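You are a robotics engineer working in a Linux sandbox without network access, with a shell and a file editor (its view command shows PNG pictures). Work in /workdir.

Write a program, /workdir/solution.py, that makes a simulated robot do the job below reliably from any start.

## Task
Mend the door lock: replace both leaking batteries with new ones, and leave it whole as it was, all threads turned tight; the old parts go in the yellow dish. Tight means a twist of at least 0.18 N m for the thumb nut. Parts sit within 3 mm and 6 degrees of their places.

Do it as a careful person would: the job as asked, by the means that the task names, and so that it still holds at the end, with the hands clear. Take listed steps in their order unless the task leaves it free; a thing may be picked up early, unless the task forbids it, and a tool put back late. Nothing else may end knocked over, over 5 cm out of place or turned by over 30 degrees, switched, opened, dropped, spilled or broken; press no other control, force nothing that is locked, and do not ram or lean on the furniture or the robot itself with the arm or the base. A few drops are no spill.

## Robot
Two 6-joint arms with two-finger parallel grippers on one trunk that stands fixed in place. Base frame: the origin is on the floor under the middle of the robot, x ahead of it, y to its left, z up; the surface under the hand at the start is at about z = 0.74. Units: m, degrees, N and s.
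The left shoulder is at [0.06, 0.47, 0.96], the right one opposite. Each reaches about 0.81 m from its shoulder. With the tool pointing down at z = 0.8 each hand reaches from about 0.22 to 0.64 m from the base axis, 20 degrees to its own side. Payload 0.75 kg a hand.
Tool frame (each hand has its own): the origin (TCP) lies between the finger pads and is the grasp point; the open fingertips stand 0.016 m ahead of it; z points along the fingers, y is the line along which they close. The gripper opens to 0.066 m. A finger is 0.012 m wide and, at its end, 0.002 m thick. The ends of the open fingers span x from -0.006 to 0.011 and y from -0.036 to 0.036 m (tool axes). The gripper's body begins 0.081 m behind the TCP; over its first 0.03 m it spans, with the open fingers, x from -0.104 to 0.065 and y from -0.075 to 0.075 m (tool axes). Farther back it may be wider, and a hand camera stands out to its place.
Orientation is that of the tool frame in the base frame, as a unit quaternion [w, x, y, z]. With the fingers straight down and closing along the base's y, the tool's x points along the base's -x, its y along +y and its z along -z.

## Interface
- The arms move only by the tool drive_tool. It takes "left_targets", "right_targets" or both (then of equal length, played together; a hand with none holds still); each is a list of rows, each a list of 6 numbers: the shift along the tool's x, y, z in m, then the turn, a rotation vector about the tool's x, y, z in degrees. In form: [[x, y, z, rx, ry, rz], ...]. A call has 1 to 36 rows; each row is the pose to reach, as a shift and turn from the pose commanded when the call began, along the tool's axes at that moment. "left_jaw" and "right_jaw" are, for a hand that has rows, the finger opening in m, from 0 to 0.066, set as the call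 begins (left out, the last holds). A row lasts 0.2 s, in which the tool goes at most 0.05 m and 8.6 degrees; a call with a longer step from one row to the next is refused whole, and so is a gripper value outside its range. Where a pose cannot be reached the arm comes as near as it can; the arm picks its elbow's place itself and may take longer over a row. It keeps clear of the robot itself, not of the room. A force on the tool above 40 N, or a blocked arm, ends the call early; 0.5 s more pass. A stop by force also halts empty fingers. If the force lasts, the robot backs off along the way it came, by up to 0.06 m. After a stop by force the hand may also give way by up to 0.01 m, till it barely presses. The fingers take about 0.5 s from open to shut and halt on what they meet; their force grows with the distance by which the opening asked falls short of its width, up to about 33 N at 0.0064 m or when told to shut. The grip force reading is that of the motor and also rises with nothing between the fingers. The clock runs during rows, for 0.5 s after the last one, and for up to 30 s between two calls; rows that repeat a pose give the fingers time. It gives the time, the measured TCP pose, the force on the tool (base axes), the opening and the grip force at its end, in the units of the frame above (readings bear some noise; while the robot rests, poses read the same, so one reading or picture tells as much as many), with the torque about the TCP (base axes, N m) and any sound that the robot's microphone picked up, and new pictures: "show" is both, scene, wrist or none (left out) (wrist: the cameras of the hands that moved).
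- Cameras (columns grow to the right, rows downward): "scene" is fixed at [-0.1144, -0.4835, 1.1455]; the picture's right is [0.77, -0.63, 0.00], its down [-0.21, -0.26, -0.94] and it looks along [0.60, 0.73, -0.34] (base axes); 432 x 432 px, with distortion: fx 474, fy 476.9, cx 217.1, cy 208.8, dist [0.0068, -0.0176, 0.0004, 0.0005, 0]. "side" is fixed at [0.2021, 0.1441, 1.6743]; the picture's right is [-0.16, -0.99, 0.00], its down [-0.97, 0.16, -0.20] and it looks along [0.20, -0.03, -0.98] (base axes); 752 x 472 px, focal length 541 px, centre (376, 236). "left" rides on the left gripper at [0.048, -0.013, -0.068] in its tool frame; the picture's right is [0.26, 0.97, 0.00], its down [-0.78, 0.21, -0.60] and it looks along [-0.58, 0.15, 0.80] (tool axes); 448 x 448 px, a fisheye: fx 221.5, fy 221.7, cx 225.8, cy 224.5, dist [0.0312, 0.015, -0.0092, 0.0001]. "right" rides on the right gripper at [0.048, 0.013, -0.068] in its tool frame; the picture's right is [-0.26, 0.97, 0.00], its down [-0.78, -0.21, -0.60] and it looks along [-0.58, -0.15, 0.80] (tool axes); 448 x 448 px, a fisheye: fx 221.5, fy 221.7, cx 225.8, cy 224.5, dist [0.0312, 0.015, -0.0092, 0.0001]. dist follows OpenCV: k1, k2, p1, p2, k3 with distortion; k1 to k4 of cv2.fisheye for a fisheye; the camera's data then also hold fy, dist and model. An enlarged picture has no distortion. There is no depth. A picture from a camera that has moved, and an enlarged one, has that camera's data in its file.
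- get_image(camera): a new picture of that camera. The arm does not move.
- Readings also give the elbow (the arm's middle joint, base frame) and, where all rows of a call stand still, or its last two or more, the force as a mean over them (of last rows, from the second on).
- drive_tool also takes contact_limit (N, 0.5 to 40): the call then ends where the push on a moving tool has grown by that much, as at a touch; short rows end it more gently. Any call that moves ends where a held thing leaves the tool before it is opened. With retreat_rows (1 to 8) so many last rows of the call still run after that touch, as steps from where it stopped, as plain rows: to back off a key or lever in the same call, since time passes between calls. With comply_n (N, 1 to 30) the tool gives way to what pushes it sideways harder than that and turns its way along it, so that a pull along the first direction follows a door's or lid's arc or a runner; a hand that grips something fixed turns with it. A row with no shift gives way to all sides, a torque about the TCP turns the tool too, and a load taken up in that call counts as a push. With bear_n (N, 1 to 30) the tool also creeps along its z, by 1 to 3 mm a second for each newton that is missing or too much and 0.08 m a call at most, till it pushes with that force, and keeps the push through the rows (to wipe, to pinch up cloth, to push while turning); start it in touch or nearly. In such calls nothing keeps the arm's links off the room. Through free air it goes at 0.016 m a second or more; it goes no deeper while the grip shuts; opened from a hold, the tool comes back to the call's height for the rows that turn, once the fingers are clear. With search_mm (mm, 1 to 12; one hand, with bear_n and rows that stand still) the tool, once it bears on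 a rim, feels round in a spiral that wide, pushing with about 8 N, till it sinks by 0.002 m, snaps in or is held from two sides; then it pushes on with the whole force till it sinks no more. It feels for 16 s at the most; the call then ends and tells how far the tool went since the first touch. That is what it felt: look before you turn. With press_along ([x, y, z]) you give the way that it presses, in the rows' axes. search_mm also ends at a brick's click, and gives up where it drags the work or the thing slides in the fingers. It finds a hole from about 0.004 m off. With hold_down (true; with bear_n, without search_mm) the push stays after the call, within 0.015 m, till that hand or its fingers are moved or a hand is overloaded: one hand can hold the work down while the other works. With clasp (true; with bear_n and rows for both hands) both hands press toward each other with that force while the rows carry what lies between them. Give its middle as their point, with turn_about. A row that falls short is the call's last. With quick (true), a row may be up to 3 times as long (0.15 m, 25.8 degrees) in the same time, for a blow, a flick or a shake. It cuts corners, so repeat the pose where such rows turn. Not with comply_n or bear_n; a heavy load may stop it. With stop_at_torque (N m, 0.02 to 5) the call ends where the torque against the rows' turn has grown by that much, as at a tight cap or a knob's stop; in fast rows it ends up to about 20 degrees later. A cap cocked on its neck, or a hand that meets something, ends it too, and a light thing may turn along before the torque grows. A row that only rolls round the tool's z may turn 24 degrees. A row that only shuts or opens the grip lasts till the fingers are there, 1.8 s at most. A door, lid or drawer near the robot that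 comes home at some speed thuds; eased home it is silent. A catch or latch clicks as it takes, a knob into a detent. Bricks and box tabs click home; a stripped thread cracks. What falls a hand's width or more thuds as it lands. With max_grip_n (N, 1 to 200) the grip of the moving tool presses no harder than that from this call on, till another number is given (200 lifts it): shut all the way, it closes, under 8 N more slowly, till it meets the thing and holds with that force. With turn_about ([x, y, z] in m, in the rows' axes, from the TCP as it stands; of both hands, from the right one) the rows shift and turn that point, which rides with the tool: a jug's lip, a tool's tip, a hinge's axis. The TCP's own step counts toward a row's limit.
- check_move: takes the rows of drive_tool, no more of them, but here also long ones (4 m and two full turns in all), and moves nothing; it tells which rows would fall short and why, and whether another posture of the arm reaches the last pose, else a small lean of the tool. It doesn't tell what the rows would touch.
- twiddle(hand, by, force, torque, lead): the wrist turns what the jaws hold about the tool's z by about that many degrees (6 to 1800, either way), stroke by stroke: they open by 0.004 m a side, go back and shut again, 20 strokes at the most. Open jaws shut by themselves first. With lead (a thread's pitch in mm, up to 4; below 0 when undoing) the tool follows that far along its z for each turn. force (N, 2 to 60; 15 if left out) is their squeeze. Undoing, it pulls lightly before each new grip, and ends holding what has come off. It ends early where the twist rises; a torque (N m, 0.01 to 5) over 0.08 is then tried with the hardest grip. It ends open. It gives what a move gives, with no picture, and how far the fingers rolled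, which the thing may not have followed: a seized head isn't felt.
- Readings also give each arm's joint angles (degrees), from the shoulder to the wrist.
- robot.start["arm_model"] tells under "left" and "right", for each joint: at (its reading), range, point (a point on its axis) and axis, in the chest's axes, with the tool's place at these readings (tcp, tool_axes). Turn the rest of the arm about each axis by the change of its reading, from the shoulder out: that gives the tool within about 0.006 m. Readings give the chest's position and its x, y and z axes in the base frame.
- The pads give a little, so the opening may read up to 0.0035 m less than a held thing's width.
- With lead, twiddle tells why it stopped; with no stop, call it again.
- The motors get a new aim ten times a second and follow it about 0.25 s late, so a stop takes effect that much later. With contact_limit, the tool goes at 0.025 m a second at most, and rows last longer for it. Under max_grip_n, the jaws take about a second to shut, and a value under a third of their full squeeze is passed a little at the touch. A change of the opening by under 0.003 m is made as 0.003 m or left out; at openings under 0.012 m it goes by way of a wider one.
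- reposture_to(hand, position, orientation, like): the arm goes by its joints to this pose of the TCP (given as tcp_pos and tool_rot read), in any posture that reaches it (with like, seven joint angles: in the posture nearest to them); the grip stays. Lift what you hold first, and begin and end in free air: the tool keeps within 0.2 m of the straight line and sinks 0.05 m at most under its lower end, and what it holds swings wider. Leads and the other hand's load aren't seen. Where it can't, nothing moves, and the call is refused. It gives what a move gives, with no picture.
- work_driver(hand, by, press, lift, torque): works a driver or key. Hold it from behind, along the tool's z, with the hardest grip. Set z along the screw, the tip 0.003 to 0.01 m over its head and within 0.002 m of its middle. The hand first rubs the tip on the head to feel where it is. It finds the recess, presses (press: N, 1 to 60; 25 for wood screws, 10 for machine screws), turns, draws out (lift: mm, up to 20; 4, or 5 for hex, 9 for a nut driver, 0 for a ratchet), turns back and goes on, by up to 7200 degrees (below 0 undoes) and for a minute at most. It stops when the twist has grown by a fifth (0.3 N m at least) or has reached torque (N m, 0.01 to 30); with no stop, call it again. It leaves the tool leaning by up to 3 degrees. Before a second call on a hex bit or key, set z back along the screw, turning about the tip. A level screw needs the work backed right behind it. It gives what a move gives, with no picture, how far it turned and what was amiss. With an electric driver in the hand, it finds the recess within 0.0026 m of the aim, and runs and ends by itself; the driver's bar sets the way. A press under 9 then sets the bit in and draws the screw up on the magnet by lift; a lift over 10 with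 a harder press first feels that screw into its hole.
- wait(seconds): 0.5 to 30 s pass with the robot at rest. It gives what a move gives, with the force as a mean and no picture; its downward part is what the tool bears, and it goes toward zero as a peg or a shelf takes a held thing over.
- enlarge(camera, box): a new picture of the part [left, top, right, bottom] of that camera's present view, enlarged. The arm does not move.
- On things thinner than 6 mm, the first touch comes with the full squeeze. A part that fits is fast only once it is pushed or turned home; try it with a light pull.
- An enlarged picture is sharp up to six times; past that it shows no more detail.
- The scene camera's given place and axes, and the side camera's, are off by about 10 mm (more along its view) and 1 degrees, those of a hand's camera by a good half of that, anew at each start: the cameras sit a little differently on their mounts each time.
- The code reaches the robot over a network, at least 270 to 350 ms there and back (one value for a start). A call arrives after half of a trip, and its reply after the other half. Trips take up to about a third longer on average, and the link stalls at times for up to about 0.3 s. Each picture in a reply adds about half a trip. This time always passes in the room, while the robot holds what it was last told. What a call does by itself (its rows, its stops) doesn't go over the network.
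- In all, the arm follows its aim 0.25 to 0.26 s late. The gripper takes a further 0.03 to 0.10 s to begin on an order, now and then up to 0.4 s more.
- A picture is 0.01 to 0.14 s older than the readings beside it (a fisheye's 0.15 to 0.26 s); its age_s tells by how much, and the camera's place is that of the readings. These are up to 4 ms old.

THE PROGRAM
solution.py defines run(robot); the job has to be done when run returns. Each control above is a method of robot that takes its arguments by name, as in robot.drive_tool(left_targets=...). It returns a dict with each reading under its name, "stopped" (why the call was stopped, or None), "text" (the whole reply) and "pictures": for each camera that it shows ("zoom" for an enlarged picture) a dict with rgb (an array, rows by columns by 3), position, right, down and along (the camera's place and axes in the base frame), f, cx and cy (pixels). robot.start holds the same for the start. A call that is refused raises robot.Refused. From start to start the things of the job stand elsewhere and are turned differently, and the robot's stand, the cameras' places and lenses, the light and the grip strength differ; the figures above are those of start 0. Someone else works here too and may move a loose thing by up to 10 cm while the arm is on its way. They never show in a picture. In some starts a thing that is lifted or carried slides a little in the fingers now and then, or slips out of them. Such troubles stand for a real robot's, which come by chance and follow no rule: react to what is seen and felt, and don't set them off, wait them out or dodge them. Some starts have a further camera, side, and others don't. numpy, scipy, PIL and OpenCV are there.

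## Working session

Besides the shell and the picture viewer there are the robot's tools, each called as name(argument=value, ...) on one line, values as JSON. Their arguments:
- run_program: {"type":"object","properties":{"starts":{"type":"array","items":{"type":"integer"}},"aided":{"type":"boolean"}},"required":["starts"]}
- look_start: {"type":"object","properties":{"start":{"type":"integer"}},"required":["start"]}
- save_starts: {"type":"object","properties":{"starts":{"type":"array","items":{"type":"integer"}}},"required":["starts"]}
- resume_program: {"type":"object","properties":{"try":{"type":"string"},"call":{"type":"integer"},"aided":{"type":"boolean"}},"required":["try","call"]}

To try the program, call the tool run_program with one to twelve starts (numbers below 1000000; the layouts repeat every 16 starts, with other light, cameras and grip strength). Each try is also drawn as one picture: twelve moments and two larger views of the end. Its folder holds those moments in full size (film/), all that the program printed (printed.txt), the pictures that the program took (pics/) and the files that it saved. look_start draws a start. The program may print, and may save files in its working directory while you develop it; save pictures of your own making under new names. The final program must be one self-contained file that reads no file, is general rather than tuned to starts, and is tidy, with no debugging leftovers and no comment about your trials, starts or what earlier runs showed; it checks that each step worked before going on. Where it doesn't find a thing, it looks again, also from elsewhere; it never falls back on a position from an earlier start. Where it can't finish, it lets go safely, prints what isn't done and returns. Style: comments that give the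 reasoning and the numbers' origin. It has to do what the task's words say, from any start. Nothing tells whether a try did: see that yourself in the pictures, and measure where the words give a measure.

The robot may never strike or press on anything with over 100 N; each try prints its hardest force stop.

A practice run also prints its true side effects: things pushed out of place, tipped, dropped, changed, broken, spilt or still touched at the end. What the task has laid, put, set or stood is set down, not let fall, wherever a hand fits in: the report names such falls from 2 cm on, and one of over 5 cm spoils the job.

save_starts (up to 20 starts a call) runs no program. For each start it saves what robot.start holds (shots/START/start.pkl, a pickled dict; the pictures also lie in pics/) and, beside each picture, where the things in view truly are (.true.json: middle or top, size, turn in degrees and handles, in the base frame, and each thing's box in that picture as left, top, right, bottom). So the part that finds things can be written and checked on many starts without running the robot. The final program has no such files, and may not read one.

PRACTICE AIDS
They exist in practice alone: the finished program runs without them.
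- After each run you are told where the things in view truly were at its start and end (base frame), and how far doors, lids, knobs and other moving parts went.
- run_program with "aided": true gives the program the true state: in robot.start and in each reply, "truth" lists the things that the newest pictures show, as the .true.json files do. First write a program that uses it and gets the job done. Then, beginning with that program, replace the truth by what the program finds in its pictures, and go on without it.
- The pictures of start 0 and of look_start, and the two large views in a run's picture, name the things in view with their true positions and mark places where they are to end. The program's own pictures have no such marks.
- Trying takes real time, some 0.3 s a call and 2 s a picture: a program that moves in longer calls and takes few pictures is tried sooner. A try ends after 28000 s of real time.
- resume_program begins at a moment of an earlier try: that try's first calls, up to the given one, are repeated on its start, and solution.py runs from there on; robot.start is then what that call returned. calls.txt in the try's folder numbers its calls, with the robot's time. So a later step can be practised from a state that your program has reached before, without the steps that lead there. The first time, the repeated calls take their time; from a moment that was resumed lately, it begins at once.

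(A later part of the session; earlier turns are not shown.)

```bash
cd /workdir; sed -n 340,426p fin/a_head.py; sed -n 1,30p fin/b_vision.py
```

```text
            self.band[j] += gain * np.clip(miss[j], -1, 1)  # a miss of over a degree is a touch, not friction
            P -= np.outer(gain, h @ P)
        self.band[:, 1] = np.clip(self.band[:, 1], 0.4 * self.HALF_PLAY, 1.7 * self.HALF_PLAY)

    def line(self, T, step):
        """A path on which the TCP goes straight to T while the joints turn evenly, so the wrist never wraps."""
        goal = self.joints_for(T)
        if goal is None:
            raise Setback("a pose is out of the %s arm's reach" % self.side)
        here, turn = self.tool[:3, 3], np.abs(goal - self.q)[[0, 3, 4, 5]].sum()
        n = int(np.ceil(max(1, norm(T[:3, 3] - here) / step, turn / 7)))
        path = []
        for t in np.arange(1, n + 1) / n:
            q = self.q + self.offsets + t * (goal - self.q)
            straight = self.chain.solve(pose(self.chain.forward(q)[0], here + t * (T[:3, 3] - here)), q)
            path.append((q if straight is None else straight) - self.offsets)
        return path

    def move(self, T, step=0.03, **options):
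        """Go straight to T, by this step a row."""
        return self.follow(self.line(T, step), **options)

    def wrist_step(self, sideways):
        """A level shift of the TCP made by the two wrist joints alone. They have the least play, and the hand is so
        long that a millimetre tilts it by under half a degree."""
        step = np.zeros(6)
        step[3:5] = np.linalg.solve(self.chain.forward(self.q)[1][:2, 3:5], sideways[:2])
        return step

    def trim(self, T, within):
        """Come to T within this much sideways by the wrist. The other joints keep their aims, and so stand still."""
        for _ in range(3):
            miss = T[:3, 3] - self.tool[:3, 3]
            if norm(miss[:2]) < within:
                return
            goal = self.q + self.wrist_step(miss * min(1, 5 * MM / norm(miss[:2])))
            way = np.sign(goal - self.q)
            aims = self.aim_for(self.q, way), self.aim_for(goal, way), self.aim_for(goal, way), self.aim_for(goal)
            if self.send([np.where(way, aim, self.aim) for aim in aims]):
                self.learn(goal - self.q, way)

    def settle(self, T, within):
        """Come to T with the whole arm, as near as its friction allows, and trim the rest."""
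        for attempt in range(4):
            miss, slack = T[:3, 3] - self.tool[:3, 3], 1 + 0.2 * attempt
            if max(abs(miss[2]) / (1.5 * MM), norm(miss[:2]) / (2.5 * MM), norm(gap(self.tool, T)[3:]) / 0.8) < slack:
                break
            self.move(T)
        self.trim(T, within)

    def lower(self, T):
        """Go slowly along the fingers to T. Tells whether they got there; 3 mm short is more than friction explains."""
        for _ in range(3):
            if not self.move(T, 0.005):
                return False
            if gap(T, self.tool)[2] > -0.8 * MM:
                break
        return gap(T, self.tool)[2] > -3 * MM

    def wiggle(self, radius):
        """Three circles that widen and close again, with the push kept on, for a part that stands on a rim."""
        spiral = [radius * np.sin(np.pi * t) * rot([0, 0, 1080 * t]) @ X for t in np.linspace(0, 1, 30)]
        self.send([self.aim + self.wrist_step(point) for point in spiral])

    def jaws(self, opening):
        """Set the opening and stand for four rows: the fingers need 0.5 s and may begin 0.5 s late."""
        self.send([self.aim] * 4, opening)

    def roll(self, to, rate=22, **options):
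        """Turn the last joint alone to this angle, by rate degrees a row (24 are allowed). It turns against the
        tool's z. Tells whether it got there."""
        n = max(1, int(np.ceil(abs(to - self.aim[5]) / rate)))
        for wrists in np.array_split(np.linspace(self.aim[5], to, n + 1)[1:], (n + 35) // 36):
            rows = [[0, 0, 0, 0, 0, self.aim[5] - wrist] for wrist in wrists]
            if not self.drive(rows, np.r_[self.aim[:5], wrists[-1]], **options):
                return False
        return True

    def settled_twist(self):
        """The torque about the fingers at rest, as a mean of three readings against their noise."""
        twists = []
        for _ in range(3):
            self.take(self.robot.wait(seconds=0.5))
            twists.append(self.twist)
        return np.mean(twists)


# ---------------------------------------------------------------------------------------------------------------------
# Pictures and wire models
# ---------------------------------------------------------------------------------------------------------------------

# Tones: weights of red, green and blue whose sum rises on going across an edge into the thing. With ANY, a step of
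# brightness either way counts.
ANY = np.zeros(3)
LIGHT = np.array([0.58, 0.58, 0.58])
WARM = np.array([0.7, 0.3, -1.0])
RED = np.array([1.0, -1.3, 0.3])
BLUE = np.array([-0.8, -0.2, 1.0])
ORANGE = np.array([1.0, -0.2, -0.8])
GREY = np.array([0.3, -2.4, 1.6])  # against the green bench


class View:
    """A picture and its lens. Points are given in the camera's frame."""

    def __init__(self, picture):
        self.image = picture["rgb"].astype(np.float32)
        self.soft = cv2.GaussianBlur(self.image, (0, 0), 1.5)
        self.size = np.array(self.image.shape[1::-1])
        # Most of a picture is plain, so the median slope is that of its grain (a deviation is 1.5 medians).
        slopes = cv2.Sobel(cv2.blur(self.image @ LIGHT, (3, 3)), -1, 1, 0) / 8
        self.grain = max(0.15, 1.5 * np.median(np.abs(slopes)))
        self.focal = np.array([picture["f"], picture.get("fy", picture["f"])])
        self.centre = np.array([picture["cx"], picture["cy"]])
        self.fisheye = picture["dist"] if picture.get("model") == "fisheye" else None

    def project(self, P):
```

```bash
cd /workdir; cat fin/e_hands.py
```

```text
# ---------------------------------------------------------------------------------------------------------------------
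# Taking, carrying and setting down
# ---------------------------------------------------------------------------------------------------------------------

# A grip from above is turned about the vertical from closing across the thing, pitched about the closing line, and
# (round a cell only) slanted about the thing's own axis. The last two reach into corners and to the far side.
Grip = namedtuple("Grip", "arm turn pitch slant", defaults=(0, 0, 0))
Spot = namedtuple("Spot", "point yaw lean")

OPEN = 0.066
HOVER = 0.045                # from this far back the camera sees a thing between the fingers, which still clear it
WIDE, NARROW = 0.011, 0.003  # how much wider than a thing the fingers go down round it, and for the last millimetres

# How a load may slide between two looks: along the pads and round the closing line, hardly across them.
SLIDE = np.array([1.2 * MM, 0.15 * MM, 1.0 * MM, 0.4, 3.0, 0.4])
# How a thing may move on its floor between two looks: left alone, nudged, or pushed.
DRIFTS = np.array([spread(0.4, 0.05, 0.03, 0.3), spread(4, 0.3, 0.2, 4), spread(12, 0.5, 0.3, 10)])


def grip_width(kind, grip):
    return 2 * kind.half[0 if grip.turn % 180 else 1]


def opening_round(width, spare=WIDE):
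    return min(OPEN, width + spare)


class Hands(Scene):
    """Moves among the known things. Grips and spots are chosen by cost, where 1 is about as bad as 10 degrees of
    lean, or as a millimetre too little room at the fingertips."""

    def __init__(self, robot):
        super().__init__(robot)
        self.lock, self.tray, self.dish = Thing(LOCK), Thing(TRAY), Thing(DISH)
        self.failed_grips = []

    def load(self, arm):
        return next((thing for thing in self.things if thing.holder is arm), None)

    def other(self, arm):
        return self.arms[arm is self.arms[0]]

    def obstacles(self, but=None):
        shape = Shape().add(STAND)
        for thing in self.things:
            if thing is not but and not isinstance(thing.holder, Arm):
                shape.add(thing.kind.shape, thing.world, False)
        return Obstacles(shape)

    def floor(self, point):
        for basin, height in ((self.dish, DISH_Z), (self.tray, TRAY_Z)):
            if basin.covers(point):
                return height
        return BENCH_Z

    @staticmethod
    def crowding(arm, obstacles, T, opening):
        """The cost of working at T. The fingertips want 3 mm of room; the body, which a few degrees of tilt move
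        farther, 12 mm; and the joints 6 degrees to their limits."""
        body = apply(T, BODY)
        body = min(obstacles.clearance(body).min(), body[:, 2].min() - TRAY_Z) / MM
        leeway = arm.leeway(T) if body > 2 else 0
        if leeway < 2 or not arm.reaches(T @ shift(z=-HOVER)):
            return np.inf
        tips = obstacles.clearance(apply(T, finger_points(opening))).min() / MM
        return max(0, 3 - tips) + 6 * (tips < 0.3) + 0.4 * max(0, 12 - body) + max(0, 6 - leeway)

    def travel(self, arm, T, jaw=None):
        """Go to T, rising over all that is in the way. A load is carried low, so that it has not far to fall."""
        load, obstacles = self.load(arm), self.obstacles()
        jaw, margin = (None, 0.012) if load else (jaw, 0.025)
        points = np.vstack([finger_points(max(arm.width, jaw or 0))[::3], BODY])
        if load:
            points = np.vstack([points, apply(load.place, hull(load.kind))])

        def lift_at(q):
            here = apply(arm.tool_at(q), points)
            for lift in np.arange(0, 0.12, 0.005):
                if min(obstacles.clearance(here + lift * Z).min(), here[:, 2].min() + lift - TRAY_Z) >= margin:
                    return lift
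            return 0.12

        path = [arm.q] + arm.line(T, 0.025)
        lifts = maximum_filter1d([0.0] + [lift_at(q) for q in path[1:-1]] + [0.0], 3)  # rise early and sink late
        raised = [arm.chain.solve(shift(z=lift) @ arm.chain.forward(q)[0], q) for q, lift in zip(path, lifts)]
        self.check(arm, arm.follow([q for q in raised if q is not None] + path[-1:], jaw))

    def stow(self, arm):
        """Bring a hand high up before its own shoulder, out of the other's way."""
        T = shift(0.30, arm.shoulder[1], 1.0) @ DOWN
        if norm(arm.tool[:3, 3] - T[:3, 3]) > 0.03:
            self.travel(arm, T)

    def lose(self, thing):
        self.put(thing, thing.world, spread(20, 20, 20, 20))
        self.missing.append(thing)

    def check(self, arm, arrived=True):
        """Make sure that the arm has arrived and still has its load; the thinnest part is 16 mm wide."""
        load = self.load(arm)
        if load and (arm.width < 6 * MM or "left the tool" in (arm.reply["stopped"] or "")):
            self.lose(load)
            raise Setback("the %s slipped out of the fingers" % load.kind.name)
        if not arrived:
            raise Setback("the %s arm was %s" % (arm.side, arm.reply["stopped"]))

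    def go(self, arm, T, step=0.01):
        self.check(arm, arm.move(T, step))

    def lifts(self, arm):
        """Whether the load comes up. The soft arm gives 2.5 N for each mm that it is held back, so 14 mm pull with
        35 N at most. Friction alone may swallow such a lift, hence three tries."""
        start = arm.tool
        for _ in range(3):
            self.go(arm, shift(z=0.014) @ start, 0.003)
            if arm.tool[2, 3] - start[2, 3] > 7 * MM:
                return True
        return False

    def see(self, shot, thing):
        if not self.track(shot, thing, DRIFTS * (0.3 if thing.holder else 1)):
            self.missing.append(thing)
            raise Setback("the %s is not where it was" % thing.kind.name)

    def see_load(self, arm):
        """Measure how the load sits in the fingers. Tells whether it was seen."""
        load = self.load(arm)
        self.check(arm)
        shot = self.picture(arm, load.extent(0.012))
        # Along the line of sight a fit is weak and errs the same way each time, so looks taken in one after another
        # would walk the load off its place. It is left where it is unless the picture objects by three deviations.
        found, surprise = self.probe(shot, load, SLIDE)
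        if found.share > 0.7 and surprise @ found.information @ surprise < 9:
            return True
        seen = self.track(shot, load, (SLIDE, 4 * SLIDE), 0.55)
        if load.kind in CELLS:
            load.place = level(load.place, -Z)
        return seen

    def grip_pose(self, kind, place, grip, spare=WIDE):
        """The tool's pose for a grip, and by how much the floor keeps its fingers from the full bite. A thing is
        taken on the middle of the pads; a nut on the tool's axis, which it is turned about."""
        centre, body = place[:3, 3], level(place) if kind in CELLS else place
        closing = body[:3, :3] @ rot([grip.slant, 0, 0]) @ rot([0, 0, grip.turn]) @ Y
        down = unit(closing[2] * closing - Z)
        T = pose(np.c_[np.cross(closing, down), closing, down] @ rot([0, grip.pitch, 0]), centre)
        T = T @ shift(0 if kind is NUT else -PAD, 0, kind.bite - TIP)
        tips = apply(T, finger_points(opening_round(grip_width(kind, grip), spare)))
        floor = min(self.floor(centre), centre[2] - kind.half[2]) - 0.7 * MM  # the tips may brush it
        short = max(0, floor - tips[:, 2].min()) / -T[2, 2]
        return T @ shift(z=-short), short

    def choose_grip(self, thing, detour):
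        """The best grip of either arm. detour(arm, held) is what it costs later to hold the thing so in that hand."""
        kind, obstacles, mounted = thing.kind, self.obstacles(thing), thing.holder is self.lock
        loose_cell = kind in CELLS and not mounted
        turns = range(0, 360, 30) if kind is NUT else (0, 90, 180, 270) if loose_cell else (0, 180)
        pitches, slants = [0] if mounted else range(-45, 46, 5), range(-40, 41, 5) if loose_cell else [0]

        def possible(grip):
            """A cell taken by its ends cannot be slanted. An upright hand reaches 0.62 m, and lean adds to it."""
            reach = 0.62 + 0.0035 * np.hypot(grip.pitch, grip.slant)
            return not (grip.slant and grip.turn % 180) and grip.arm.distance(thing.centre) < reach

        def cost(grip):
            """Plain grips come first, and one that has failed makes way for another."""
            return (abs(grip.pitch) / 10 + abs(grip.slant) / 12 + 2 * (loose_cell and grip.turn % 180 > 0)
                    + 3 * self.failed_grips.count((thing, grip.arm, grip.turn % 180)))

        def surcharge(grip):
            T, short = self.grip_pose(kind, thing.world, grip)[0], self.grip_pose(kind, thing.world, grip, NARROW)[1]
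            if short > kind.bite - 1.2 * MM:  # the tips have to get past the middle, or a round thing squirts out
                return np.inf
            crowding = self.crowding(grip.arm, obstacles, T, opening_round(grip_width(kind, grip)))
            if crowding == np.inf:
                return crowding
            wrist = abs(grip.arm.joints_for(T)[5])
            return crowding + 0.8 * short / MM + wrist / 400 + detour(grip.arm, inv(T) @ thing.world)

        grips = filter(possible, map(Grip._make, product(self.arms, turns, pitches, slants)))
        best = cheapest([(cost(grip), grip) for grip in grips], surcharge)
        if best is None:
            raise Trouble("the %s lies where no hand can take it" % kind.name)
        return best

    def fail_grip(self, thing, grip, words):
        self.failed_grips.append((thing, grip.arm, grip.turn % 180))
        raise Setback(words % thing.kind.name)

    def reach_for(self, thing, grip):
        """From the hover, line up just over the thing and bring the open fingers down round it."""
        arm, width = grip.arm, grip_width(thing.kind, grip)
        T, deeper = (self.grip_pose(thing.kind, thing.world, grip, spare)[0] for spare in (WIDE, NARROW))
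        arm.move(T @ shift(z=-0.02), 0.012, jaw=opening_round(width))
        arm.settle(T @ shift(z=-0.02), 0.7 * MM)
        if not arm.lower(T):
            self.fail_grip(thing, grip, "the fingers did not get round the %s")
        if T[2, 3] - deeper[2, 3] > 1 * MM:
            # The lower finger of a slanted hand meets the floor early; nearly shut, it lets the hand go deeper.
            arm.jaws(opening_round(width, NARROW))
            arm.lower(deeper)
        elif thing.holder is self.lock and thing.kind in CELLS:
            arm.trim(T, 0.6 * MM)  # a clipped cell cannot come to the fingers, so off centre they would drag the lock

    def shut_on(self, thing, grip):
        """Shut with the full force. The pads give, so the opening reads about a millimetre under the width."""
        grip.arm.jaws(0)
        if abs(grip.arm.width + 1 * MM - grip_width(thing.kind, grip)) > 3.5 * MM:
            self.fail_grip(thing, grip, "the fingers did not close on the %s")

    def hold(self, thing, grip):
        """Make the thing the hand's load. The pads have centred it and turned it square to themselves."""
        held = inv(grip.arm.tool) @ thing.world
        axis = held[:3, 2 if thing.kind is NUT else 0]
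        square = axis * ([0, 1, 0] if thing.kind in CELLS and grip.turn % 180 else [1, 0, 1])
        held = pose(turn_onto(axis, square) @ held[:3, :3], held[:3, 3] * [1, 0, 1])
        self.put(thing, held if thing.kind is NUT else level(held, -Z), SLIDE / 2, grip.arm)

    def withdraw(self, arm):
        """Open just enough to be clear, and go back along the fingers."""
        arm.jaws(opening_round(arm.width + 1 * MM))
        self.go(arm, arm.tool @ shift(z=-HOVER), 0.012)

    def resting_pose(self, arm, spot):
        """The tool's pose at which the load, or a finger that sticks out under it, touches the floor at the spot."""
        thing = self.load(arm)
        T = arm.lean(spot.point, spot.lean) @ shift(*spot.point) @ spin(spot.yaw) @ inv(thing.place)
        lowest = apply(T, np.vstack([apply(thing.place, hull(thing.kind)), finger_points(arm.width)]))[:, 2].min()
        return shift(z=self.floor(spot.point) - lowest) @ T

    def choose_spot(self, arm, points, costs, yaws, leans, room, taker=None, limit=np.inf):
        """The best spot for the arm's load among floor points with these costs, or None. The load needs this much
        room all round and likes twice as much; a taker is the arm that has to be able to pick it up there."""
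        thing, obstacles = self.load(arm), self.obstacles()
        kind, now = thing.kind, heading(thing.world[:2, 0])
        outline = np.unique((hull(kind) * [1, 1, 0]).round(3), axis=0)
        outline = np.vstack([outline + 4 * MM * Z, outline + 0.058 * Z])  # on the floor, and level with the door lever
        usable = (obstacles.clearance(points + 4 * MM * Z) > room + kind.half[1]) & (arm.distance(points) < 0.7)

        def surcharge(spot):
            place = shift(*spot.point) @ spin(spot.yaw)
            free = obstacles.clearance(apply(place, outline)).min()
            if free < room:
                return np.inf
            cost = self.crowding(arm, obstacles, self.resting_pose(arm, spot), opening_round(arm.width))
            if taker and cost < np.inf:
                grips = [self.grip_pose(kind, shift(z=kind.half[2]) @ place, Grip(taker, turn))[0] for turn in (0, 180)]
                opening = opening_round(2 * kind.half[1] + 6 * MM)  # a cell may roll a few millimetres
                cost += min(4, *(self.crowding(taker, obstacles, T, opening) for T in grips))
            return cost + 0.1 * max(0, 2 * room - free) / MM

        options = [(cost + abs(wrap(yaw - now)) / 180 + lean / 10, Spot(point, yaw, lean))
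                   for point, cost in zip(points[usable], costs[usable]) for yaw in yaws for lean in leans]
        return cheapest(options, surcharge, limit)

    def set_down(self, arm, spot, basin=None):
        """Set the load down on the floor, let go and see where it has come to lie."""
        thing = self.load(arm)
        self.travel(arm, shift(z=0.035 if basin else 0.02) @ self.resting_pose(arm, spot))  # the dish is 21 mm deep
        self.see_load(arm)
        if basin:
            before = basin.place
            self.see(self.picture(arm, basin.extent(0.01)), basin)
            spot = spot._replace(point=apply(basin.place @ inv(before), spot.point))
        T = self.resting_pose(arm, spot)
        self.go(arm, shift(z=0.012) @ T)
        arm.lower(shift(z=-0.5 * MM) @ T)
        self.check(arm)
        lying = shift(*thing.centre[:2], self.floor(spot.point) + thing.kind.half[2])
        self.put(thing, lying @ spin(heading(thing.world[:2, 0])), spread(2, 1, 0.5, 4))
        self.withdraw(arm)
        self.see(self.picture(arm, thing.extent(0.025)), thing)
```

```bash
cd /workdir; sed -n 1,300p fin/f_job.py
```

```text
# ---------------------------------------------------------------------------------------------------------------------
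# The job
# ---------------------------------------------------------------------------------------------------------------------

# Where to look from: arm, TCP, lean. From this height the five views overlap and take in all the bench in reach.
OUTLOOKS = [(0, (0.36, 0.06, 1.0), 0), (0, (0.38, 0.28, 1.0), 0), (0, (0.50, 0.14, 1.0), 15),
            (1, (0.36, -0.14, 1.0), 0), (1, (0.50, -0.08, 1.0), 15)]

STROKE = 160                  # a stroke runs between -160 and 160, short of the wrist's 180 degrees
RISE = MM * 2 * STROKE / 360  # what a nut rises in a stroke, at a pitch of 1 mm
THREAD = 5.3 * MM             # how far over its seat a nut leaves the thread

# Twists in N m. A nut that runs free reads under SNUG. The task asks for 0.18, and the wrist's friction makes the
# reading up to 0.08 too high, so TIGHT is asked of one reading, and STEADY of a mean of several.
SNUG, TIGHT, STEADY = 0.13, 0.27, 0.24

# How a part goes on, in heights over its seat.
# clear: where it passes over the studs
# entry: where it first meets them, or the clips
# rest: where it comes to lie (a nut on top of its thread)
# press: how far under that it is aimed, for 2.5 N a mm; a cell has to be pressed into its clips
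# slack: how far over rest it still counts as home, within the task's 3 mm
# aside: for a part that hides the lock from the camera, the hand's shift (x, y toward the camera) that shows it
Way = namedtuple("Way", "clear entry rest press slack aside", defaults=(None,))
WAYS = {NUT.name: Way(0.009, 0.009, THREAD, 3 * MM, 1.7 * MM, (-0.02, 0)),
        COVER.name: Way(STUD_TOP, 0.012, 0, 3 * MM, 2 * MM, (0, -0.085)),
        STRAP.name: Way(0.022, 0.022, 0, 3 * MM, 2 * MM),
        FRESH.name: Way(0.036, 0.018, 0, 7 * MM, 2.4 * MM)}


class Job(Hands):
    """The steps of the repair. Each begins from wherever its part is now, so after a setback it is simply run again."""

    def __init__(self, robot):
        super().__init__(robot)
        self.leaflet, self.rest, self.tub = Thing(LEAFLET), Thing(REST), Thing(TUB)
        self.cover, self.strap = Thing(COVER), Thing(STRAP)
        self.nuts, self.old, self.new = ([Thing(kind), Thing(kind)] for kind in (NUT, LEAKING, FRESH))
        self.started = None  # the nut that has been started on its thread
        self.seats = {self.cover: shift(z=COVER_TOP / 2), self.strap: shift(z=PILLAR_TOP + 4.5 * MM)}
        for side, nut, old, new in zip((1, -1), self.nuts, self.old, self.new):
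            self.seats[nut] = shift(side * STUD_X, 0, COVER_TOP + 7 * MM)
            self.seats[old] = self.seats[new] = shift(-side * BAY_X, 0, CELL_SEAT) @ spin(90)  # red end to the plus

    def nearest_arm(self, thing):
        return min(self.arms, key=lambda arm: arm.distance(thing.centre))

    @property
    def worker(self):
        """The arm that works on the lock. The other one only fetches and takes away what this one cannot reach."""
        return self.nearest_arm(self.lock)

    def seat(self, part, height=0.0):
        """Note the part as sitting on the lock, with the play in mm and degrees that its holes or clips leave it."""
        play = 0.1 if part.kind is NUT else 0.6
        self.put(part, shift(z=height) @ self.seats[part], spread(play, 0.2, 0.2, play), self.lock)

    def off_seat(self, part, place):
        """How a place lies from the part's seat: the distance sideways, and the height."""
        x, y, z = apply(inv(self.lock.place @ self.seats[part]), place[:3, 3])
        return np.hypot(x, y), z

    def height(self, part):
        return self.off_seat(part, part.world)[1]

    def over_lock(self, point):
        if not self.lock.known:
            return False
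        return (np.abs(apply(inv(self.lock.place), point) - PLATE_CENTRE)[:2] < PLATE_HALF[:2] + 0.012).all()

    # Finding ---------------------------------------------------------------------------------------------------------

    def outlook(self, side, point, lean, enlarged=None):
        arm, point = self.arms[side], np.array(point)
        self.stow(self.other(arm))
        self.travel(arm, arm.lean(point, lean) @ shift(*point) @ DOWN, OPEN)
        return self.picture(arm, enlarged)

    def taken(self, shot, thing, point):
        """Whether what shows there is the thing's twin. No two of them come within 14 mm, middle to middle. One
        picture tells distance poorly, so a twin anywhere along the line of sight counts too."""
        sight = unit(point - shot.camera[:3, 3])
        twins = np.array([other.centre - point for other in self.things
                          if other is not thing and other.kind.half == thing.kind.half]).reshape(-1, 3)
        return ((norm(twins, axis=1) < 0.014) | (norm(np.cross(twins, sight), axis=1) < CELL_RADIUS)).any()

    def candidates(self, shots, thing, least, floor):
        """Where the thing's colours show, but not in the leaflet's drawings, nor at the lock's height beside it."""
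        for place in colour_search(shots, thing.kind, floor, least):
            point = place[:3, 3]
            drawn = thing is not self.leaflet and self.leaflet.known and apply(inv(self.leaflet.place), point)[1] > 0.01
            if not drawn and not self.taken(shots[-1], thing, point) and (floor <= TRAY_Z or self.over_lock(point)):
                yield place

    def confirm(self, shot, thing, place):
        """Check a candidate by its edges. Colours give a place to about a centimetre, and a part that has fallen may
        lie askew on something. The leaflet is only to be kept clear of, so its colour is enough."""
        if thing is self.leaflet:
            self.put(thing, place, spread(10, 1, 0.1, 2))
            return True
        if thing is self.lock:  # its two nuts do not tell which end is which
            return self.identify(shot, thing, [place, place @ spin(180)], spread(8, 0.7, 0.1, 3))
        if thing not in self.seats:
            return self.identify(shot, thing, [place], spread(10, 0.7, 0.1, 3 if thing is self.tray else 5))
        raised = place[2, 3] - thing.kind.half[2] > DISH_Z
        found = self.identify(shot, thing, [place], spread(8, 12 if raised else 4, 8, 12), least=0.6)
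        if found and self.taken(shot, thing, thing.centre):
            thing.place = None
        return thing.known

    def survey(self):
        """Calibrate both cameras and look over the bench. Seeing the same things from several postures also gives
        the joint offsets. What is not found is searched for again before the first part is touched."""
        for arm in self.arms:
            arm.wake()
            if not self.find_mount(arm):
                self.stow(arm)  # for another background
                raise Setback("the %s hand's camera does not show its fingers" % arm.side)
        for part in (*self.nuts, self.cover, self.strap, *self.old):
            self.seat(part)
        # The least score of each thing's colours: small things blur more, and so score less.
        wanted = [(self.tray, 0.75), (self.leaflet, 0.7), (self.lock, 0.55), (self.dish, 0.7),
                  (self.rest, 0.75), (self.tub, 0.7), (self.new[0], 0.45), (self.new[1], 0.45)]
        shots = []
        for outlook in OUTLOOKS:
            shots.append(self.outlook(*outlook))
            for thing, least in wanted:
                if not thing.known:
                    self.discover(shots, thing, least)
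                elif thing is not self.leaflet:
                    self.measure(shots[-1], thing)
        self.missing = [thing for thing in (self.tray, self.lock, self.dish, *self.new) if not thing.known]

    def discover(self, shots, thing, least):
        """Tray and leaflet are too large for one picture; any other thing has to lie wholly in the last one."""
        shot, large = shots[-1], thing in (self.tray, self.leaflet)
        floor = BENCH_Z if large or thing is self.tub else TRAY_Z
        for place in self.candidates(shots if large else [shot], thing, least, floor):
            in_view = large or shot.colours(block(thing.kind.half[0] * (X + Y), place[:3, 3]))[1].all()
            if in_view and self.confirm(shot, thing, place):
                return

    def outlooks_over(self, thing):
        """Outlooks on a thing's last place: from above, then lower from either side."""
        arm = self.nearest_arm(thing)
        out = arm.outward(thing.centre)
        points = [thing.centre * [1, 1, 0] - back * out + aside * np.cross(Z, out) + height * Z
                  for back, aside, height in ((0.06, 0, 0.97), (0.03, 0.07, 0.92), (0.03, -0.07, 0.92))]
        return [(self.arms.index(arm), point, 15) for point in points
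                if arm.reaches(arm.lean(point, 15) @ shift(*point) @ DOWN)]

    def find(self, thing):
        """Look for a thing that has been moved or dropped: round its last place, then over the whole bench."""
        last, near = (thing.world, self.outlooks_over(thing)) if thing.known else (None, [])
        thing.place = thing.holder = None
        for i, outlook in enumerate(near + OUTLOOKS):
            shot = self.outlook(*outlook)
            if (i < len(near) and self.found_on_seat(shot.arm, thing, last) or self.found_by_colour(shot, thing, last)
                    or i < len(near) and self.found_by_outline(shot, thing, last)):
                if thing in (self.cover, self.strap) and last is not None and thing.world[:3, 0] @ last[:3, 0] < 0:
                    thing.place = thing.place @ spin(180)  # both ends look alike, so the smaller turn is the likelier
                return
        raise Trouble("the %s is nowhere to be seen" % thing.kind.name)

    def found_on_seat(self, arm, thing, last):
        """A part that was lost over its seat has most likely stayed there, perhaps some millimetres high."""
        if thing not in self.seats or not self.lock.known or self.off_seat(thing, last)[0] > 0.01:
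            return False
        shot = self.picture(arm, self.lock.extent(0.015))
        self.track(shot, self.lock, DRIFTS)
        return self.identify(shot, thing, [self.seats[thing]], spread(0.5, 3, 1, 1), self.lock, 0.6)

    def found_by_colour(self, shot, thing, last):
        """A part may lie in the tray, on the plate or on the cover; the floor nearest to its last height is searched
        first. Faint candidates too get a close look."""
        floors = [TRAY_Z] + ([PLATE_Z, PLATE_Z + COVER_TOP] if thing in self.seats else [])
        height = TRAY_Z if last is None else last[2, 3] - thing.kind.half[2]
        for floor in sorted(floors, key=lambda z: abs(z - height)):
            for place in self.candidates([shot], thing, 0.3, floor):
                around = apply(place, block(np.array(thing.kind.half) + 0.03))
                if self.confirm(self.picture(shot.arm, around) if thing in self.seats else shot, thing, place):
                    return True
        return False

    def found_by_outline(self, shot, thing, last):
        """The bare lock and the black cover have little colour. Their outlines are tried at the last place, and then
        on a grid that, with the doubt round each point, covers the 10 cm by which someone may move a thing."""
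        if thing not in (self.lock, self.cover):
            return False
        lying = shift(*last[:2, 3], TRAY_Z + thing.kind.half[2]) @ spin(heading(last[:2, 0]))
        around = [shift(*step) @ lying for step in block((0.09, 0.09, 0), step=0.031)]
        doubt = spread(12, 0.7, 0.1, 10) if thing is self.lock else spread(12, 8, 6, 10)
        return (self.identify(shot, thing, [lying], doubt, least=0.75)
                or self.identify(shot, thing, around, doubt, least=0.6))

    def look_at_lock(self, arm):
        """The lock lies loose and creeps as it is worked on, so it is measured before every touch."""
        shot = self.picture(arm, self.lock.extent(0.015))
        self.see(shot, self.lock)
        return shot

    # Taking off ------------------------------------------------------------------------------------------------------

    def fetch(self, thing, detour):
        """Bring the open fingers round a thing and give the grip. A loose thing is seen twice on the way down, first
        with its neighbours, whose known places correct the arm's offsets in this posture."""
        mounted = thing.holder is self.lock
        for back in ((HOVER,) if mounted else (0.08, HOVER)):
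            grip = self.choose_grip(thing, detour)
            arm = grip.arm
            self.stow(self.other(arm))
            hover = self.grip_pose(thing.kind, thing.world, grip)[0] @ shift(z=-back)
            self.travel(arm, hover, OPEN if thing is self.cover else 0.05)
            if mounted:
                shot = self.look_at_lock(arm)
            else:
                shot = self.picture(arm, thing.extent(0.06 if back > HOVER else 0.02))
            for neighbour in (self.tray, self.rest, self.dish):
                if neighbour.known and back > HOVER:
                    self.track(shot, neighbour, DRIFTS[:2], 0.6)
            if not self.track(shot, thing, DRIFTS * (0.3 if mounted else 1)):
                self.missing.append(thing)
                self.fail_grip(thing, grip, "there is no sign of the %s")
        if mounted and thing.kind in CELLS:
            self.seat(thing)  # the fingers have to go between the clips, also if the cell lies askew in them
        self.reach_for(thing, grip)
        return grip

    def regrip(self, nut, grip, wrist, along_pad=0.0):
        """Let go of a nut on its stud, roll the wrist back to this angle, see how high the nut is, and take it again.
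        The hand is centred anew each time, as off the axis a stroke would drag the lock round."""
        arm = grip.arm
        arm.jaws(opening_round(2 * NUT_RADIUS))
        arm.roll(wrist)
        shot = self.picture(arm, self.lock.extent(0.015))
        found = self.track(shot, self.lock, DRIFTS)
        self.loosen(nut, spread(0, 0.5, 0, 0))
        if not (found and self.track(shot, nut, 0.3 * DRIFTS)):
            self.missing += [self.lock, nut]
            raise Setback("the thumb nut is not to be seen on its stud")
        upright = turn_onto(arm.tool[:3, 2], -Z) @ arm.tool[:3, :3]
        arm.settle(pose(upright, self.grip_pose(NUT, nut.world, grip)[0][:3, 3]) @ shift(-along_pad), 0.8 * MM)
        self.shut_on(nut, grip)

    @staticmethod
    def turn(arm, wrist, **options):
        """Turn a gripped nut; a growing wrist angle undoes it. Tells whether it went all the way."""
        free = arm.roll(wrist, **options)
        if arm.width < NUT_RADIUS:
            raise Setback("the fingers have come off the thumb nut")
        return free

    def unscrew(self, nut, grip):
        """As many strokes as the thread needs and about one to spare, on which the nut only rides on its stud. A tight
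        nut is broken loose slowly. After that, a twist of 0.2 N m means that it has jammed, and is not forced."""
        arm = grip.arm
        for _ in range(max(2, int((THREAD - self.height(nut)) / RISE + 1.6))):
            self.regrip(nut, grip, -STROKE)
            if self.height(nut) < 0.5 * MM:
                self.turn(arm, 24 - STROKE, rate=3)
            self.turn(arm, STROKE, stop_at_torque=0.2)
            nut.place = shift(z=np.clip(THREAD - self.height(nut), 0, RISE)) @ nut.place

    def unclip(self, cell):
        """Pulled straight up, a clipped cell would lift the lock. So it is rocked under a pull of some 12 N, with one
        end holding the lock down while the other comes up, until the clips pop. The hand leans toward its shoulder."""
        arm, body, obstacles = cell.holder, level(cell.world), self.obstacles(cell)
        way, start = -np.sign(body[:3, 0] @ arm.outward(cell.centre)), arm.tool
        for degrees, lift in ((8, 5), (20, 9), (10, 9), (0, 9), (20, 10), (0, 10)):
            T = shift(z=lift * MM) @ body @ pose(rot([0, way * degrees, 0])) @ inv(body) @ start
            if self.crowding(arm, obstacles, T, arm.width) < np.inf:
                self.check(arm, arm.move(T, 0.002, free=False))
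                if "pop" in arm.reply["text"]:
                    return

    def comes_free(self, part):
        """Whether the part comes up and the lock stays behind. The cover hides the lock, but it only lies on it."""
        arm = part.holder
        if not self.lifts(arm):
            return False
        if part is self.cover:
            return True
        self.go(arm, shift(z=0.008) @ arm.tool, 0.003)
        lock, moved = self.probe(self.picture(arm, self.lock.extent(0.015)), self.lock, spread(2, 2, 0.2, 1))
        return not lock.count or lock.share > 0.45 and moved[2] < 5 * MM

    def prefer_worker(self, arm, held):
        return 3 * (arm is not self.worker)

    def take_off(self, part):
        """Take a part off the lock and straight up, until it is clear of the studs."""
        grip = self.fetch(part, self.prefer_worker)
        arm = grip.arm
        if part.kind is NUT:
            self.unscrew(part, grip)
        else:
            self.shut_on(part, grip)
        height, start = self.height(part), arm.tool
        self.hold(part, grip)
        if part.kind in CELLS:
```

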